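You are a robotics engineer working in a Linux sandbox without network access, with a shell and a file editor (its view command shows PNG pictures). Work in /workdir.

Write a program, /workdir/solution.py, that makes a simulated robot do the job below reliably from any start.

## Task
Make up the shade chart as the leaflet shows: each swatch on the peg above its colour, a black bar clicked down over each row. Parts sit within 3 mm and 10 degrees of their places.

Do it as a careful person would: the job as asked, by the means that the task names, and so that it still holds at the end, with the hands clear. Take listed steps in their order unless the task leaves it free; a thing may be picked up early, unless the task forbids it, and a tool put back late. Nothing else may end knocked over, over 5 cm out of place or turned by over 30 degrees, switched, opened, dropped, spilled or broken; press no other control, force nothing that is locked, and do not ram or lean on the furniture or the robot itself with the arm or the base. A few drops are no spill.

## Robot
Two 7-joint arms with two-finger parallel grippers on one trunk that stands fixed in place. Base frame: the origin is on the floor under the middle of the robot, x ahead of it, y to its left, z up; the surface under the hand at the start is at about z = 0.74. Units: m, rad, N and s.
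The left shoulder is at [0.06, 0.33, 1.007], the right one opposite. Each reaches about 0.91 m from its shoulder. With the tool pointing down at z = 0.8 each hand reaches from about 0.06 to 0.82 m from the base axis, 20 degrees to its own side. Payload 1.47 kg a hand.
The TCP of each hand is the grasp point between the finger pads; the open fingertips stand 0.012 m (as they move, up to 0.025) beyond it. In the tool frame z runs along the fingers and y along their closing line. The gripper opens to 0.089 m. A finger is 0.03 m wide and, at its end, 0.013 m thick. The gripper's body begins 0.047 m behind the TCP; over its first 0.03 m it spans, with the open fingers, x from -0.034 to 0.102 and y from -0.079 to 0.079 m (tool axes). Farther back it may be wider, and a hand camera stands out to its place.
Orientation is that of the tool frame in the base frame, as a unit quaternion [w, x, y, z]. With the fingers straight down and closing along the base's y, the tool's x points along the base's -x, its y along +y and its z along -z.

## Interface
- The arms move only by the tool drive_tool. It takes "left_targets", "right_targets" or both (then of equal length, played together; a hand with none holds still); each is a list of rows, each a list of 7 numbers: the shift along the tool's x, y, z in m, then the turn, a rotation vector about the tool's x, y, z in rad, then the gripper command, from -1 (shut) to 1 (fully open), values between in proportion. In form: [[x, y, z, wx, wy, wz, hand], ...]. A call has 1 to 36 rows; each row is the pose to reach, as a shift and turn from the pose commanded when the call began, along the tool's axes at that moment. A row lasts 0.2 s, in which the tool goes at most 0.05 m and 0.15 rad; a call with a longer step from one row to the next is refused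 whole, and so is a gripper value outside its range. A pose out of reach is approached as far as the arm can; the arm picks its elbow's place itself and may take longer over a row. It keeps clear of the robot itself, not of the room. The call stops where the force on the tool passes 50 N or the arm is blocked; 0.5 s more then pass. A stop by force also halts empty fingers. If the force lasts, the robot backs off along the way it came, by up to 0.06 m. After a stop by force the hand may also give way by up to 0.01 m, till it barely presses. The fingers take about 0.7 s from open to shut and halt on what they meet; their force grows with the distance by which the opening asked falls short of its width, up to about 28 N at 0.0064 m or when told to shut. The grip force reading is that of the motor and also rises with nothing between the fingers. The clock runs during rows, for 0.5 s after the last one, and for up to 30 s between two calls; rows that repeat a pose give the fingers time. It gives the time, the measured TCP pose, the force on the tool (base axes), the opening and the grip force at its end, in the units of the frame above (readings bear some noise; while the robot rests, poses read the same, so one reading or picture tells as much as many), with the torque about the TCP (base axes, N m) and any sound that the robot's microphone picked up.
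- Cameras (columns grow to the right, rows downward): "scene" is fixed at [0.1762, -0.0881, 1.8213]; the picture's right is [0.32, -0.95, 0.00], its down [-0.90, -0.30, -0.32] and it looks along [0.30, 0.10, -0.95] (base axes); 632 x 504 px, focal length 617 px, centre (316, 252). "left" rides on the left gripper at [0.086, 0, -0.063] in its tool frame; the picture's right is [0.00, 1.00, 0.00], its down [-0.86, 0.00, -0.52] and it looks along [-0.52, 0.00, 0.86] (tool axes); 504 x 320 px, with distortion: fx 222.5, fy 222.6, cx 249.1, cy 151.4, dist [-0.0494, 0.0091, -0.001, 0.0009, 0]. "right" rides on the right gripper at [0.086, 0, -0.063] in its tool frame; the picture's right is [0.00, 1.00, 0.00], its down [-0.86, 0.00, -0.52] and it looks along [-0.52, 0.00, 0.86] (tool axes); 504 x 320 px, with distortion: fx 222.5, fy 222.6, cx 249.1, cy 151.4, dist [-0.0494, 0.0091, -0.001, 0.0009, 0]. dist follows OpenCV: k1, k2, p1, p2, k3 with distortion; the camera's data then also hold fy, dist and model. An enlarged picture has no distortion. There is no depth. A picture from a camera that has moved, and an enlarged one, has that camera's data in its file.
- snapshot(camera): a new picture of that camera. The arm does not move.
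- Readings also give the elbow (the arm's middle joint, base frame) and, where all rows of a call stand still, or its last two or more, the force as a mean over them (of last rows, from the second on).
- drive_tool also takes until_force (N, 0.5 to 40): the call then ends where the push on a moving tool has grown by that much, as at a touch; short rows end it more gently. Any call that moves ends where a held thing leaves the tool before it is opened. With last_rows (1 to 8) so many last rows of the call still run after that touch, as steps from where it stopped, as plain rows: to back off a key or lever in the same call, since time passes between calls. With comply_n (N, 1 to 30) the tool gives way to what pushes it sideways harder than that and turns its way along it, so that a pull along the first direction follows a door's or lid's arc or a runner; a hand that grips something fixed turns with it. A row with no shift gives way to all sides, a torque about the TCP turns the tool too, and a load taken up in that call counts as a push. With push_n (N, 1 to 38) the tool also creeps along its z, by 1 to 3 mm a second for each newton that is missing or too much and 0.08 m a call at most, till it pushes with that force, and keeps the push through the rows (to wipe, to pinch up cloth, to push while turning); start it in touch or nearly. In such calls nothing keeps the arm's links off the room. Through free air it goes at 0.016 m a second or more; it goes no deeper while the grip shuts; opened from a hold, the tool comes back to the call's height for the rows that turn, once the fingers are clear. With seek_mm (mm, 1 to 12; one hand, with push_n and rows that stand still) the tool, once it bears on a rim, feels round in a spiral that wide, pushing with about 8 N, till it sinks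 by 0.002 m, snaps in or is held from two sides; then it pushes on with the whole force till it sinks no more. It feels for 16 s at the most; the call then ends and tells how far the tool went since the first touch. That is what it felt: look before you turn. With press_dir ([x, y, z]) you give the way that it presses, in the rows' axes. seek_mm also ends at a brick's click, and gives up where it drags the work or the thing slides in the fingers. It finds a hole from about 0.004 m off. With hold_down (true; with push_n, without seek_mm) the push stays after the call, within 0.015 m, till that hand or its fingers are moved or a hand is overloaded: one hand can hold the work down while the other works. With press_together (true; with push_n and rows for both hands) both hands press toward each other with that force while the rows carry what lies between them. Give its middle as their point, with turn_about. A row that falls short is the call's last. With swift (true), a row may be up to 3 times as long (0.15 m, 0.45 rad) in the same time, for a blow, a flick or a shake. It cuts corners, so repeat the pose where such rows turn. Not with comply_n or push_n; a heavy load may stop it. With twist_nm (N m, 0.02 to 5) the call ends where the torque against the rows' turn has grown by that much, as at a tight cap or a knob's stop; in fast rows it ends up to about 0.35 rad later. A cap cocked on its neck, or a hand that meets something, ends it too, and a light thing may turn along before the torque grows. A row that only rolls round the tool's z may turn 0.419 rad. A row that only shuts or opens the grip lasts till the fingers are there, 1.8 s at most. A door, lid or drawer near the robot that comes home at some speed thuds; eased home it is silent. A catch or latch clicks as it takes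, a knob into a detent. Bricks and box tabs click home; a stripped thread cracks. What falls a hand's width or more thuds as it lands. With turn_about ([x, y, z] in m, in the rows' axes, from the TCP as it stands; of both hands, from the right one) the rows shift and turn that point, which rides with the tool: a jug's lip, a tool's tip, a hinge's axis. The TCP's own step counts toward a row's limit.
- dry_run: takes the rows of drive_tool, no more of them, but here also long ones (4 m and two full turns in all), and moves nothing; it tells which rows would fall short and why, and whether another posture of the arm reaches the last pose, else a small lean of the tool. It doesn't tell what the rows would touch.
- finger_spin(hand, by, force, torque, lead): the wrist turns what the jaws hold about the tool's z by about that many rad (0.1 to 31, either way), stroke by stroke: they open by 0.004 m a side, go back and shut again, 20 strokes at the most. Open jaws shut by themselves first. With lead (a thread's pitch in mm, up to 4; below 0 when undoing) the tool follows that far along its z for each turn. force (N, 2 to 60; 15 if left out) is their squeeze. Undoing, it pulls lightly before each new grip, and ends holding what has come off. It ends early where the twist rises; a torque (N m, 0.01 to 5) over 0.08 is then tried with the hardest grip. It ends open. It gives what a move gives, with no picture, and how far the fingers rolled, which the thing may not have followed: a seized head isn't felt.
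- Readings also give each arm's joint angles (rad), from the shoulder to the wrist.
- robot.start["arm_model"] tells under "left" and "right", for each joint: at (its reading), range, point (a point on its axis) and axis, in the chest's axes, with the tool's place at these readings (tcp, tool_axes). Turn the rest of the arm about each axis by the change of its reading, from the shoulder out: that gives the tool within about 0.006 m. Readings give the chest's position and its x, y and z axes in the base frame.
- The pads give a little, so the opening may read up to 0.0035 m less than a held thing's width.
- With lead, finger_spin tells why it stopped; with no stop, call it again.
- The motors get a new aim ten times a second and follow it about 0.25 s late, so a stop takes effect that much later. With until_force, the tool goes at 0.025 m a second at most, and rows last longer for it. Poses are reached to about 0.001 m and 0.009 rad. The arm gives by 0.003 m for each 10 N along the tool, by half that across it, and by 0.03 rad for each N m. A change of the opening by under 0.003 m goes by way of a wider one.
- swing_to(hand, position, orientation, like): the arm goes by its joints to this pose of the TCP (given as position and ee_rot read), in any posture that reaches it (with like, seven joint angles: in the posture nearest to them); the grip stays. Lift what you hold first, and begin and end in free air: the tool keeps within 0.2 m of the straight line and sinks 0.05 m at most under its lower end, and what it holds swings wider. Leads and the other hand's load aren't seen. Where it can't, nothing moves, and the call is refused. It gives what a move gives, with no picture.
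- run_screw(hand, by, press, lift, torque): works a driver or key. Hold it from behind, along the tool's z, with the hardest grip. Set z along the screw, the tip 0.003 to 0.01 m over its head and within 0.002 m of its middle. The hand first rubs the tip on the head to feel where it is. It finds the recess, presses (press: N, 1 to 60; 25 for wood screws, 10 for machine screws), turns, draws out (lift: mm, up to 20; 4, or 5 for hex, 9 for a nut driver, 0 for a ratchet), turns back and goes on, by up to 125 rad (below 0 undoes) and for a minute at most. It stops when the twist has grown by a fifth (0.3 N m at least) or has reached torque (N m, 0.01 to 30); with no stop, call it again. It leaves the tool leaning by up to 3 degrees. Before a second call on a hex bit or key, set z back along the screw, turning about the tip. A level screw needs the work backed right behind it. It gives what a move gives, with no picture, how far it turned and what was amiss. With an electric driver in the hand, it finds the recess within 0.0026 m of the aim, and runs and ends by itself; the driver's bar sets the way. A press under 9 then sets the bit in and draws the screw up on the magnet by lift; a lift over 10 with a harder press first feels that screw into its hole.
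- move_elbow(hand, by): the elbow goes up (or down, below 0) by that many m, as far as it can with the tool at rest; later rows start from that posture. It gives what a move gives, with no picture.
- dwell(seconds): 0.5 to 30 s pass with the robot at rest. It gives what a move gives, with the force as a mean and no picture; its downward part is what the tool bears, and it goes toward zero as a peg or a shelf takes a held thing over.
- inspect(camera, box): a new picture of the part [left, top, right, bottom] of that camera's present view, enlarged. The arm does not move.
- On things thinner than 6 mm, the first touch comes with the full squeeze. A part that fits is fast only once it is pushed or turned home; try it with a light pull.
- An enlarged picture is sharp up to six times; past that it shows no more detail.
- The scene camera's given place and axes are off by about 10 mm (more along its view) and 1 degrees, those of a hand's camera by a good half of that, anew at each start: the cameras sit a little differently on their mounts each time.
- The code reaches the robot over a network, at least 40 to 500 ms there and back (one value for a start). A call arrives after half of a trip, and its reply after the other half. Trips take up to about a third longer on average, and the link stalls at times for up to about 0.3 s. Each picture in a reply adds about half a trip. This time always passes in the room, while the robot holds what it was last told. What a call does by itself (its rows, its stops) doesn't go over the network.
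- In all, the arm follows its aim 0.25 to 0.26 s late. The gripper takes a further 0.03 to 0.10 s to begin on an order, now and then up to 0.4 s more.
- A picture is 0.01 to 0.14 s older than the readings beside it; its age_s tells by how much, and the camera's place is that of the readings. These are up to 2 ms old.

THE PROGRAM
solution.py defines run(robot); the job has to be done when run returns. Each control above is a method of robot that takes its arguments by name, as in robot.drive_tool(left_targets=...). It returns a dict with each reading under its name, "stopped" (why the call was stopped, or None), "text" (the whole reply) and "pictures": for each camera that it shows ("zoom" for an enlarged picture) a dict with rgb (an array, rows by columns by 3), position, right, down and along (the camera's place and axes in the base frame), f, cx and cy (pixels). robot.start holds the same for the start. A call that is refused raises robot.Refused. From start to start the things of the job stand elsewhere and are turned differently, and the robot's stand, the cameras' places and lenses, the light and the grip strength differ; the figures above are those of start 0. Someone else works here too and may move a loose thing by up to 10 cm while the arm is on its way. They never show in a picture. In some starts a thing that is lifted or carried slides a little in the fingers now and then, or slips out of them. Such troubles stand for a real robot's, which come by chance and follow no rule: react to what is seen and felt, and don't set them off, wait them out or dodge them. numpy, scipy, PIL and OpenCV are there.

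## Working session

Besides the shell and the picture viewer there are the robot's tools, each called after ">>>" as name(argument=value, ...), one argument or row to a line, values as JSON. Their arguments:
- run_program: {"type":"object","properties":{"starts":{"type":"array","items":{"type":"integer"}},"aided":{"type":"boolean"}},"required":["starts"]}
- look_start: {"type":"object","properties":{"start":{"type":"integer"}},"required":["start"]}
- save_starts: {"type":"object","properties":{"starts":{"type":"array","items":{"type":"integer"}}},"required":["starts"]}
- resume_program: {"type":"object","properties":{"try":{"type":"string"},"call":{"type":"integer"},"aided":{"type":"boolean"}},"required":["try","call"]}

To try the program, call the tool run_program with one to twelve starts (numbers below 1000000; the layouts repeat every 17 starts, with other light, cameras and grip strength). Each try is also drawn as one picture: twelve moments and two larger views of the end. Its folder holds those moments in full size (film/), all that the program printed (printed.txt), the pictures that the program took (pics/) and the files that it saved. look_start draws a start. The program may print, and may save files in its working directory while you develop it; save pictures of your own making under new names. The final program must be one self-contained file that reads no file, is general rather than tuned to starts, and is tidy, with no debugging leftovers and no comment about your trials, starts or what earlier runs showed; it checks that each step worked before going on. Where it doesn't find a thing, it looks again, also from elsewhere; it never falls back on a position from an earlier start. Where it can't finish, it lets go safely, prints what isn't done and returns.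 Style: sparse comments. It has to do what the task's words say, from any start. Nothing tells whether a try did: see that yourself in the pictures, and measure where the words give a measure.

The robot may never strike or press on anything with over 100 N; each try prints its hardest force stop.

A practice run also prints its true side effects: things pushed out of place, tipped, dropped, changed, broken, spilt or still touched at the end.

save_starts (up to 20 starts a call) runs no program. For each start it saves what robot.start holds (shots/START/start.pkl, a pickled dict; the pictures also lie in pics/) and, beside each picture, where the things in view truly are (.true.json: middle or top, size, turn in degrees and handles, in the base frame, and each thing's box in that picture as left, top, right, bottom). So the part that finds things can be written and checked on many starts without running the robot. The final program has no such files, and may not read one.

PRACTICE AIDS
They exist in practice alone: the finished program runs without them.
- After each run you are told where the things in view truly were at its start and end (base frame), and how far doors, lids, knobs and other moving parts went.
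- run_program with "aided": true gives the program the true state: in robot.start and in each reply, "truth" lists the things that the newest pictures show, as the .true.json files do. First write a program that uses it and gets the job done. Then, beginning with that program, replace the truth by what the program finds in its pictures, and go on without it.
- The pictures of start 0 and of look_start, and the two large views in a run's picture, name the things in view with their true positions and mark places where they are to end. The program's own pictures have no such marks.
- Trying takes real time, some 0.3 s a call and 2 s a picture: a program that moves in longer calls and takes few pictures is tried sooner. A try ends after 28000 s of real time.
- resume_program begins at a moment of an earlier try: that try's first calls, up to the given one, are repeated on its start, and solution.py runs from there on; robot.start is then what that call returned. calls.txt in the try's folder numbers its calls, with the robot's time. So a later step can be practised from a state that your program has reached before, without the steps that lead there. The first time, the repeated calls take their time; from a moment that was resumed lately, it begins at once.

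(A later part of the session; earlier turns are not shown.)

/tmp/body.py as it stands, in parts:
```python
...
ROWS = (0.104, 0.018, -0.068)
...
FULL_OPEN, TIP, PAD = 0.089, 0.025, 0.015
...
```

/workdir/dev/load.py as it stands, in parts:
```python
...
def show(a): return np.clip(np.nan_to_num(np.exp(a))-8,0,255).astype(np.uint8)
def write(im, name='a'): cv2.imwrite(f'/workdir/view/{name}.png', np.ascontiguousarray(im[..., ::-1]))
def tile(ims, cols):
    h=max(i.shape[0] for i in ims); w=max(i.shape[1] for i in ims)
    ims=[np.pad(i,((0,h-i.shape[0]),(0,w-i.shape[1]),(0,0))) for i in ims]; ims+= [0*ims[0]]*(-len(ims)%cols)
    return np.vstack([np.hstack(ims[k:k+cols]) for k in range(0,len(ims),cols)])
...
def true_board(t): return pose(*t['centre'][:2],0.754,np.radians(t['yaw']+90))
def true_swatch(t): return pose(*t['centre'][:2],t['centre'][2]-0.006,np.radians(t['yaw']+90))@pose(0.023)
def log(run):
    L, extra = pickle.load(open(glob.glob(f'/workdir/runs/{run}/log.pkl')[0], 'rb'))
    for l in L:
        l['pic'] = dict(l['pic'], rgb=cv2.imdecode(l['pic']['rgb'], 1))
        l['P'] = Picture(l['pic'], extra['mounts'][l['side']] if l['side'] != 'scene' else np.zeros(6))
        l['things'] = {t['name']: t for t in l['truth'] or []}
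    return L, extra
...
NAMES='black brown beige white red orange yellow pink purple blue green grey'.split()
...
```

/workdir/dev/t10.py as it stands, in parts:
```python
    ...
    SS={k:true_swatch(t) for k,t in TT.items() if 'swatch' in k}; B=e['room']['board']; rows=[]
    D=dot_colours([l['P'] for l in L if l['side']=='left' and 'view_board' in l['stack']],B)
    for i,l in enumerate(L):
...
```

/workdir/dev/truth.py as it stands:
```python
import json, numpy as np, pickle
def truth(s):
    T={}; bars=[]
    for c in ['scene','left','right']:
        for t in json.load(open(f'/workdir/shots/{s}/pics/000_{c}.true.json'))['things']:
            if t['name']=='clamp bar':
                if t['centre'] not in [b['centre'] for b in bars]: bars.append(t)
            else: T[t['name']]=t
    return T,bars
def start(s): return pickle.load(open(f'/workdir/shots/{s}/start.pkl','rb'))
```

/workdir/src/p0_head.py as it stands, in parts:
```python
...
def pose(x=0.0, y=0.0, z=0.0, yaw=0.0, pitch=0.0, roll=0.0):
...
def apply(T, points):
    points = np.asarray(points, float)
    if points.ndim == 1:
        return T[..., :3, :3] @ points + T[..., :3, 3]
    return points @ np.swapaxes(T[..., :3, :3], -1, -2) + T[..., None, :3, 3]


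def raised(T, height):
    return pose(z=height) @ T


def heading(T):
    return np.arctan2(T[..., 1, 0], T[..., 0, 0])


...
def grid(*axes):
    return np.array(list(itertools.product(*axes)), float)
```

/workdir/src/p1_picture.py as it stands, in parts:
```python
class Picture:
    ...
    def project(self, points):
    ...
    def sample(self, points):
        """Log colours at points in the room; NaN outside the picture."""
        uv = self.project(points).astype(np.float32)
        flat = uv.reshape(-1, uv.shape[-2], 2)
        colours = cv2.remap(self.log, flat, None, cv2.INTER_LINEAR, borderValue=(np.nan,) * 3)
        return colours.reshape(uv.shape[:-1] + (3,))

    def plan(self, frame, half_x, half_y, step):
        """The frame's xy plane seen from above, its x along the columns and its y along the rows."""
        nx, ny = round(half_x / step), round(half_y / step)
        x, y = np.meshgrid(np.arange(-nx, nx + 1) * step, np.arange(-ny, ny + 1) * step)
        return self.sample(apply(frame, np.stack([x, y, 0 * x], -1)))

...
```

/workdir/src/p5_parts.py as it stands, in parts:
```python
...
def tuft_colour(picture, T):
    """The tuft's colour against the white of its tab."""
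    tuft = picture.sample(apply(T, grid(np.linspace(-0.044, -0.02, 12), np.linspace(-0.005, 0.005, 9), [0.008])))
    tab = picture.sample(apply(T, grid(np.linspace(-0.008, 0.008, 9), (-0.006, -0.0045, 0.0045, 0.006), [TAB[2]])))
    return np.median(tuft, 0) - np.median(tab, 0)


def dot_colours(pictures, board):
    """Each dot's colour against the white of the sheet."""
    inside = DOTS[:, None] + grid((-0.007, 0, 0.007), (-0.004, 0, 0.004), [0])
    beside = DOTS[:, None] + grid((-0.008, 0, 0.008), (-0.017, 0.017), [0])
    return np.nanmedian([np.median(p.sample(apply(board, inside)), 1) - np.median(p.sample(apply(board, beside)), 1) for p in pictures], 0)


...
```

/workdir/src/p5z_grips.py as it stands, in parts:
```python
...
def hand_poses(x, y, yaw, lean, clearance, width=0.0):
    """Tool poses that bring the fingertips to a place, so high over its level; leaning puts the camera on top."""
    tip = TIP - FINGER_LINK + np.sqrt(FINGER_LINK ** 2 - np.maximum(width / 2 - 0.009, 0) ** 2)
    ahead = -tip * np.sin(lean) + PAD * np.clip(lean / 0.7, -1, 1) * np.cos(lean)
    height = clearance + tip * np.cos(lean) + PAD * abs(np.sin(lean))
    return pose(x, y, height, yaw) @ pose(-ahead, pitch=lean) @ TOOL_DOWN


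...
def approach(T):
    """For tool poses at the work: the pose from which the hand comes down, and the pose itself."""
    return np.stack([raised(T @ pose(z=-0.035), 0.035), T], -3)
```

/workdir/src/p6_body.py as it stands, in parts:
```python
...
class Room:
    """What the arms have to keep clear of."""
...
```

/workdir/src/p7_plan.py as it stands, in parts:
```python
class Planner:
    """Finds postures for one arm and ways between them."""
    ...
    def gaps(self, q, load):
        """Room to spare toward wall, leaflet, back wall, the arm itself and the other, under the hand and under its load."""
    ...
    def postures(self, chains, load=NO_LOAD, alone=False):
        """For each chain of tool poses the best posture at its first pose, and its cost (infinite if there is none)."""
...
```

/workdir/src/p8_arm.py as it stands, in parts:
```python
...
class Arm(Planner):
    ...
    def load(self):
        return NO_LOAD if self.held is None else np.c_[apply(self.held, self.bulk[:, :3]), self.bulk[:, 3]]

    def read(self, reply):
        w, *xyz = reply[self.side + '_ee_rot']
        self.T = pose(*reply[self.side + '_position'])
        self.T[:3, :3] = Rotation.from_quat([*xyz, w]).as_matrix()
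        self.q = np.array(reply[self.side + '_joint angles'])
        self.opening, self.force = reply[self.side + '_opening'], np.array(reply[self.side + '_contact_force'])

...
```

```bash
cd /workdir/dev; export OPENBLAS_NUM_THREADS=1; cat > t13.py <<'EOF'
exec(open('load.py').read())
C=pickle.load(open('colours.pkl','rb'))
def feat(c,w): return (c-c.mean(-1,keepdims=True))+w*c.mean(-1,keepdims=True)
for w in (0.2,0.3,0.45,0.6):
    own=[];wrong=0;marg=[]
    for run,(D,R) in C.items():
        d=cdist(feat(R[:,1:4]+0.15,w),feat(D,w)); k=R[:,0].astype(int); o=d[np.arange(len(k)),k]; own+=list(o)
        d[np.arange(len(k)),k]=9; marg+=[(round(m,2),NAMES[a],NAMES[b],round(q,2)) for m,a,b,q in zip(d.min(1)-o,k,d.argmin(1),R[:,4])]
    print(w,np.percentile(own,[50,90,99,100]).round(2),sorted(marg)[:7])
ROOMS=pickle.load(open('rooms.pkl','rb'))
for s in range(17):
    st=start(s); T,bars=truth(s); B=true_board(T['shade board'])
    room=Room(0.74,ROOMS[s][1],B,ROOMS[s][0])
    L,R=Planner(st,'left',room),Planner(st,'right',room); L.other,R.other=R,L
    g=grid((-0.04,-0.08),(0,np.pi),(-0.2,0,0.25,0.5,0.75,0.95),(0,-.1,.1,-.2,.2,-.3,.3)); out=[]
    for r in range(3):
        P=B@pose(ROWS[r],0,0.012,np.pi/2)@pose(yaw=g[:,1])@pose(roll=g[:,3])@hand_poses(g[:,0],0,0,g[:,2],0.0015)
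        for A in (R,L):
            c=A.postures(approach(P),alone=True)[1]+abs(g[:,2])+20*abs(g[:,3])-10*(g[:,0]+0.04); k=c.argmin()
            out.append(f'{g[k,0]:.2f},{g[k,2]:.2f},{g[k,3]:.1f}' if np.isfinite(c[k]) else 'none')
    print(s,B[:2,3].round(2),round(heading(B),2),' | '.join(out), [np.round(b['centre'][:2],2).tolist() for b in bars])
EOF
python t13.py
```

```text
0.2 [0.09 0.22 0.38 0.4 ] [(np.float64(-0.24), 'grey', 'black', np.float64(0.75)), (np.float64(-0.14), 'red', 'brown', np.float64(0.83)), (np.float64(-0.12), 'red', 'brown', np.float64(0.92)), (np.float64(-0.09), 'red', 'brown', np.float64(0.83)), (np.float64(-0.01), 'red', 'brown', np.float64(0.9)), (np.float64(0.01), 'orange', 'brown', np.float64(0.91)), (np.float64(0.01), 'yellow', 'beige', np.float64(0.87))]
0.3 [0.1  0.23 0.41 0.47] [(np.float64(-0.4), 'grey', 'black', np.float64(0.75)), (np.float64(-0.13), 'red', 'brown', np.float64(0.83)), (np.float64(-0.1), 'red', 'brown', np.float64(0.92)), (np.float64(-0.07), 'red', 'brown', np.float64(0.83)), (np.float64(0.0), 'red', 'brown', np.float64(0.9)), (np.float64(0.01), 'yellow', 'beige', np.float64(0.87)), (np.float64(0.03), 'white', 'grey', np.float64(0.87))]
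0.45 [0.12 0.25 0.43 0.7 ] [(np.float64(-0.63), 'grey', 'black', np.float64(0.75)), (np.float64(-0.1), 'red', 'brown', np.float64(0.83)), (np.float64(-0.07), 'red', 'brown', np.float64(0.92)), (np.float64(-0.04), 'red', 'brown', np.float64(0.83)), (np.float64(0.02), 'yellow', 'orange', np.float64(0.87)), (np.float64(0.03), 'red', 'brown', np.float64(0.9)), (np.float64(0.03), 'white', 'grey', np.float64(0.87))]
0.6 [0.14 0.28 0.46 0.94] [(np.float64(-0.85), 'grey', 'black', np.float64(0.75)), (np.float64(-0.07), 'red', 'brown', np.float64(0.83)), (np.float64(-0.04), 'red', 'brown', np.float64(0.92)), (np.float64(-0.01), 'red', 'brown', np.float64(0.83)), (np.float64(0.01), 'black', 'brown', np.float64(0.9)), (np.float64(0.02), 'yellow', 'orange', np.float64(0.87)), (np.float64(0.03), 'black', 'brown', np.float64(0.85))]
0 [ 0.5  -0.09] -0.05 -0.04,0.00,0.0 | -0.04,0.00,0.0 | -0.04,0.00,0.0 | -0.04,0.00,0.0 | -0.04,0.00,0.0 | -0.04,0.00,0.0 [[0.49, -0.28], [0.49, -0.32], [0.48, -0.43]]
1 [ 0.66 -0.02] 3.14 -0.04,0.00,0.0 | -0.04,0.00,0.0 | -0.04,0.00,0.0 | -0.04,0.00,0.0 | -0.04,-0.20,0.0 | -0.08,-0.20,0.0 [[0.58, -0.19], [0.58, -0.23], [0.67, -0.34]]
2 [ 0.58 -0.05] 0.02 -0.04,0.00,0.0 | -0.04,0.00,0.0 | -0.04,0.00,0.0 | -0.04,0.00,0.0 | -0.04,0.00,0.0 | -0.04,0.00,0.0 [[0.59, -0.31], [0.6, -0.26], [0.63, -0.4]]
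3 [0.51 0.  ] -0.1 -0.04,0.00,0.0 | -0.04,0.00,0.0 | -0.04,0.00,0.0 | -0.04,0.00,0.0 | -0.04,0.00,0.0 | -0.04,0.00,0.0 [[0.53, -0.17], [0.53, -0.21], [0.53, -0.31]]
4 [ 0.63 -0.08] 0.0 -0.04,0.00,0.0 | -0.08,-0.20,0.1 | -0.04,0.00,0.0 | -0.04,0.00,0.0 | -0.04,0.00,0.0 | -0.04,0.00,0.0 [[0.64, -0.26], [0.68, -0.44], [0.59, -0.38]]
5 [ 0.56 -0.08] -3.04 -0.04,0.00,0.0 | -0.04,0.00,0.0 | -0.04,0.00,0.0 | -0.04,0.00,0.0 | -0.04,0.00,0.0 | -0.04,0.00,0.0 [[0.5, -0.41], [0.59, -0.3], [0.59, -0.35]]
6 [0.57 0.  ] 0.02 -0.04,0.00,0.0 | -0.04,0.00,0.0 | -0.04,0.00,0.0 | -0.04,0.00,0.0 | -0.04,0.00,0.0 | -0.04,0.00,0.0 [[0.56, -0.2], [0.6, -0.26], [0.51, -0.38]]
7 [0.52 0.  ] 0.07 -0.04,0.00,0.0 | -0.04,0.00,0.0 | -0.04,0.00,0.0 | -0.04,0.00,0.0 | -0.04,0.00,0.0 | -0.04,0.00,0.0 [[0.46, -0.34], [0.46, -0.22], [0.48, -0.25]]
8 [ 0.73 -0.09] 0.0 -0.04,-0.20,-0.3 | none | -0.04,0.00,0.0 | -0.08,-0.20,0.1 | -0.04,0.00,0.0 | -0.04,0.00,0.0 [[0.73, -0.26], [0.71, -0.44], [0.74, -0.35]]
9 [ 0.66 -0.1 ] -0.02 -0.08,-0.20,0.0 | -0.08,-0.20,0.2 | -0.04,0.00,0.0 | -0.04,-0.20,0.0 | -0.04,0.00,0.0 | -0.04,0.00,0.0 [[0.71, -0.27], [0.71, -0.31], [0.64, -0.41]]
10 [ 0.63 -0.03] 0.0 -0.04,-0.20,0.0 | -0.08,-0.20,0.0 | -0.04,0.00,0.0 | -0.04,0.00,0.0 | -0.04,0.00,0.0 | -0.04,0.00,0.0 [[0.72, -0.18], [0.67, -0.27], [0.66, -0.35]]
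11 [ 0.6 -0.1] -0.03 -0.04,0.00,0.0 | -0.04,0.95,0.0 | -0.04,0.00,0.0 | -0.04,0.00,0.0 | -0.04,0.00,0.0 | -0.04,0.00,0.0 [[0.55, -0.46], [0.66, -0.31], [0.53, -0.39]]
12 [ 0.52 -0.09] -0.02 -0.04,0.00,0.0 | -0.04,0.00,0.0 | -0.04,0.00,0.0 | -0.04,0.00,0.0 | -0.04,0.00,0.0 | -0.04,0.00,0.0 [[0.47, -0.27], [0.48, -0.32], [0.69, -0.42]]
13 [ 0.63 -0.09] -0.05 -0.04,0.00,0.0 | -0.08,-0.20,0.1 | -0.04,0.00,0.0 | -0.04,0.00,0.0 | -0.04,0.00,0.0 | -0.04,0.00,0.0 [[0.75, -0.3], [0.6, -0.42], [0.63, -0.35]]
14 [ 0.42 -0.08] 0.0 -0.04,0.00,0.0 | -0.04,0.00,0.0 | -0.04,0.00,0.0 | -0.04,0.00,0.0 | -0.04,0.00,0.0 | -0.04,0.00,0.0 [[0.46, -0.27], [0.3, -0.42], [0.32, -0.31]]
15 [ 0.55 -0.1 ] 0.02 -0.04,0.00,0.0 | -0.04,0.00,0.0 | -0.04,0.00,0.0 | -0.04,0.00,0.0 | -0.04,0.00,0.0 | -0.04,0.00,0.0 [[0.63, -0.44], [0.54, -0.31], [0.53, -0.38]]
16 [ 0.48 -0.08] 0.0 -0.04,0.00,0.0 | -0.04,0.00,0.0 | -0.04,0.00,0.0 | -0.04,0.00,0.0 | -0.04,0.00,0.0 | -0.04,0.00,0.0 [[0.48, -0.38], [0.54, -0.44], [0.43, -0.27]]
```

```bash
cd /workdir/dev; export OPENBLAS_NUM_THREADS=1; cat > t14.py <<'EOF'
exec(open('load.py').read())
C=pickle.load(open('colours.pkl','rb'))
X=np.vstack([D[R[:,0].astype(int)] for D,R in C.values()]); Y=np.vstack([R[:,1:4] for D,R in C.values()]); K=np.concatenate([R[:,0] for D,R in C.values()]).astype(int)
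for k in range(12): print(NAMES[k], X[K==k].mean(0).round(2), Y[K==k].mean(0).round(2), (Y-X)[K==k].std(0).round(2))
def feat(c,w,s=1): return s*(c-c.mean(-1,keepdims=True))+w*c.mean(-1,keepdims=True)
rng=np.random.default_rng(0)
for s in (1,0.9,0.8):
  for w in (0.2,0.35,0.5):
    bad=0; gaps=[]
    for run,(D,R) in C.items():
        for t in range(200):
            rows=[R[rng.choice(np.flatnonzero(R[:,0]==k))] for k in range(12)]; rows=np.array(rows)
            d=cdist(feat(rows[:,1:4]+0.15,w),feat(D,w,s))
            for p in (2,):
                a=linear_sum_assignment(d**p)[1]; bad+=(a!=np.arange(12)).any()
            dd=d**2; sw=dd+dd.T-np.diag(dd)[:,None]-np.diag(dd)[None]+9*np.eye(12); gaps.append((sw.min().round(3),*np.unravel_index(sw.argmin(),sw.shape)))
    print(s,w,bad,[tuple(map(float,g)) for g in sorted(set(gaps))[:4]])
EOF
python t14.py
```

```text
black [-1.53 -1.51 -1.44] [-1.54 -1.48 -1.39] [0.22 0.19 0.17]
brown [-0.85 -1.19 -1.38] [-1.05 -1.29 -1.38] [0.09 0.1  0.13]
beige [-0.23 -0.41 -0.71] [-0.5  -0.67 -0.9 ] [0.09 0.09 0.09]
white [ 0.01  0.   -0.03] [-0.21 -0.2  -0.21] [0.09 0.08 0.09]
red [-0.33 -1.43 -1.34] [-0.56 -1.42 -1.32] [0.09 0.22 0.2 ]
orange [-0.06 -0.78 -1.4 ] [-0.25 -0.94 -1.39] [0.07 0.07 0.12]
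yellow [-0.01 -0.19 -1.28] [-0.22 -0.41 -1.39] [0.08 0.07 0.11]
pink [ 0.01 -0.49 -0.22] [-0.17 -0.71 -0.4 ] [0.05 0.06 0.05]
purple [-0.75 -1.29 -0.37] [-0.93 -1.32 -0.55] [0.14 0.14 0.11]
blue [-1.31 -0.84 -0.15] [-1.41 -1.02 -0.34] [0.13 0.06 0.04]
green [-1.29 -0.4  -0.82] [-1.44 -0.61 -0.95] [0.19 0.07 0.08]
grey [-0.64 -0.6  -0.52] [-0.96 -0.9  -0.79] [0.24 0.22 0.24]
1 0.2 93 [(-0.057, 0.0, 11.0), (-0.011, 11.0, 0.0), (0.041, 0.0, 11.0), (0.07, 0.0, 11.0)]
1 0.35 93 [(-0.175, 0.0, 11.0), (-0.035, 11.0, 0.0), (0.103, 0.0, 11.0), (0.163, 1.0, 2.0)]
1 0.5 100 [(-0.359, 0.0, 11.0), (-0.072, 0.0, 11.0), (0.17, 0.0, 1.0), (0.183, 0.0, 1.0)]
0.9 0.2 95 [(-0.057, 0.0, 11.0), (-0.011, 11.0, 0.0), (0.04, 0.0, 11.0), (0.07, 0.0, 11.0)]
0.9 0.35 95 [(-0.175, 0.0, 11.0), (-0.035, 0.0, 11.0), (0.102, 0.0, 11.0), (0.16, 1.0, 2.0)]
0.9 0.5 112 [(-0.359, 0.0, 11.0), (-0.072, 0.0, 11.0), (0.153, 0.0, 1.0), (0.165, 0.0, 1.0)]
0.8 0.2 115 [(-0.057, 0.0, 11.0), (-0.011, 11.0, 0.0), (0.039, 0.0, 11.0), (0.068, 1.0, 2.0)]
0.8 0.35 103 [(-0.175, 0.0, 11.0), (-0.035, 0.0, 11.0), (0.101, 0.0, 11.0), (0.157, 1.0, 2.0)]
0.8 0.5 101 [(-0.359, 0.0, 11.0), (-0.072, 0.0, 11.0), (0.136, 0.0, 1.0), (0.147, 0.0, 1.0)]
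```

```bash
cd /workdir/dev; export OPENBLAS_NUM_THREADS=1; cat > t15.py <<'EOF'
exec(open('load.py').read())
import os
rows=[]; ims=[]
for run in sorted(os.path.basename(d) for d in glob.glob('/workdir/runs/00[89]_*')):
    L,e=log(run); s=int(run.split('start')[1]); TT=truth(s%17)[0]
    for l in L: TT.update(l['things'])
    SS={k:true_swatch(t) for k,t in TT.items() if 'swatch' in k}; B=e['room']['board']
    D=dot_colours([l['P'] for l in L if l['side']=='left' and 'view_board' in l['stack']],B)
    for l in L:
        if 'scan' not in l['stack'] or l['side']!='left': continue
        P=l['P']
        for n,T in SS.items():
            k=NAMES.index(n.split()[0]); c=tuft_colour(P,T)
            if not np.isfinite(c).all(): continue
            tuft=np.median(P.sample(apply(T, grid(np.linspace(-0.044, -0.02, 12), np.linspace(-0.005, 0.005, 9), [0.008]))),0)
            side=P.sample(apply(T, grid(np.linspace(-0.048, -0.02, 12), (-0.024,-0.02,0.02,0.024), [0])))
            table=np.nanpercentile(side,65,axis=0)
            rows.append((run,k,D[k],c,tuft-table))
            if abs((c-D[k]).mean()+0.15)>0.33:
                im=show(P.plan(raised(T@pose(-0.02),0.008),0.06,0.04,0.0004)); cv2.putText(im,f'{run} {n} {(c-D[k]).mean():.2f} {(tuft-table-D[k]).mean():.2f}',(3,12),0,0.4,(255,0,0)); ims.append(im)
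a=np.array([r[3]-r[2] for r in rows]); b=np.array([r[4]-r[2] for r in rows]); runs=np.array([r[0] for r in rows])
for r in sorted(set(runs)): m=runs==r; print(r,np.median(a[m],0).round(2),a[m].std(0).round(2),np.median(b[m],0).round(2),b[m].std(0).round(2))
write(tile(ims[:16],4))
EOF
python t15.py
```

```text
008_start0 [-0.17 -0.16 -0.1 ] [0.25 0.24 0.25] [0.1  0.11 0.11] [0.25 0.24 0.25]
009_start1 [-0.23 -0.23 -0.17] [0.4  0.38 0.37] [0.04 0.04 0.05] [0.22 0.13 0.1 ]
009_start10 [-0.14 -0.16 -0.09] [0.5  0.36 0.43] [0.07 0.06 0.1 ] [0.29 0.32 0.28]
009_start13 [-0.2  -0.18 -0.16] [0.13 0.25 0.19] [0.09 0.1  0.11] [0.3  0.16 0.21]
009_start16 [-0.21 -0.22 -0.15] [0.27 0.24 0.14] [0.07 0.06 0.07] [0.13 0.13 0.25]
009_start3 [-0.19 -0.15 -0.13] [0.13 0.18 0.14] [0.06 0.1  0.09] [0.35 0.33 0.32]
009_start5 [-0.17 -0.18 -0.15] [0.17 0.13 0.15] [0.07 0.08 0.08] [0.16 0.12 0.13]
009_start7 [-0.24 -0.23 -0.18] [0.26 0.27 0.23] [0.04 0.05 0.07] [0.2  0.17 0.18]
009_start8 [-0.19 -0.15 -0.12] [0.41 0.44 0.4 ] [0.06 0.11 0.14] [0.17 0.39 0.33]
009_start9 [-0.2  -0.2  -0.13] [0.21 0.17 0.19] [0.08 0.08 0.12] [0.12 0.13 0.13]
```

View /workdir/view/a.png

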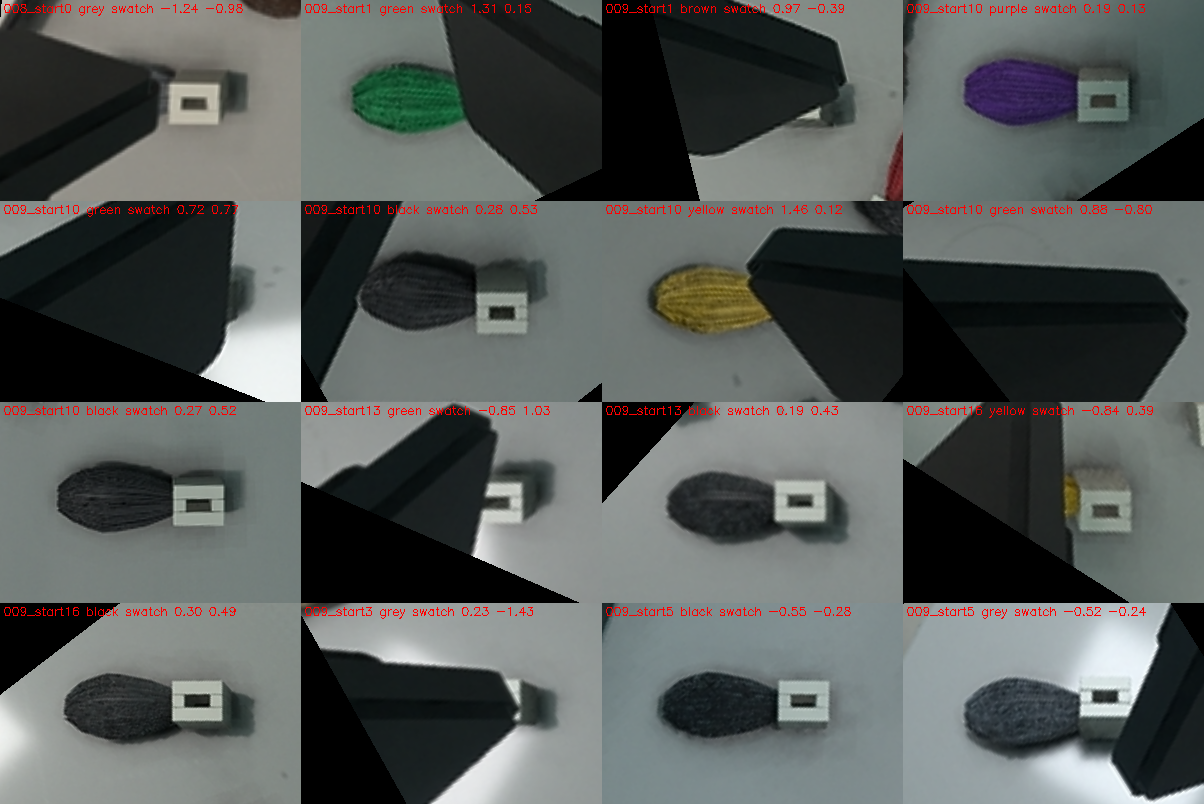

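```bash
cd /workdir/dev; export OPENBLAS_NUM_THREADS=1; cat > t16.py <<'EOF'
exec(open('load.py').read())
def tip_of(width): return TIP - FINGER_LINK + np.sqrt(FINGER_LINK ** 2 - np.maximum(width / 2 - 0.009, 0) ** 2)
def finger(opening):
    h,t=opening/2,tip_of(opening)
    return [np.array([(x,y,z) for x in (-0.016,0.016) for y,z in ((h,t),(h+0.013,t),(h,t-0.05),(h+0.03,t-0.04),(h+0.03,t-0.06))]),]
ims=[]
def draw(P,T,opening):
    im=cv2.resize(np.clip((P.data['rgb']/255)**0.6*255,0,255).astype(np.uint8),None,fx=1.5,fy=1.5)
    for s in (1,-1):
        for F in finger(opening):
            u=(P.project(apply(T,F*(1,s,1)))+.5)*1.5-.5
            cv2.polylines(im,[cv2.convexHull((u*16).astype(np.int32))],True,(255,0,0),1,cv2.LINE_AA,4)
    ims.append(im)
L,e=log('008_start0')
for l in (L[1],L[8]): draw(l['P'],l['T'],l['opening'])
O=pickle.load(open('/workdir/runs/006_start0/log.pkl','rb'))
print(type(O),O[0].keys() if isinstance(O,list) else 0)
m=np.array([0.0005,0.0028,0.0044,0.0068,-0.0083,-0.0053])
for o in O: print({k:(v if k in('tag','opening','name') else '') for k,v in o.items()}); break
write(tile(ims,2))
EOF
python t16.py; sed -n 1,60p base.py | grep -n "LOG.append" -A3
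```

```text
<class 'list'> dict_keys(['tag', 'side', 'pic', 'p', 'R', 'truth', 'keys'])
{'tag': 'pre', 'side': '', 'pic': '', 'p': '', 'R': '', 'truth': '', 'keys': ''}
38:        LOG.append(dict(tag=tag, side=self.side, pic=pic, p=self.p, R=self.R, truth=r.get('truth'), keys=list(r)))
39-        return pic
40-def save():
41-    pickle.dump(LOG, open('log.pkl', 'wb'))
```

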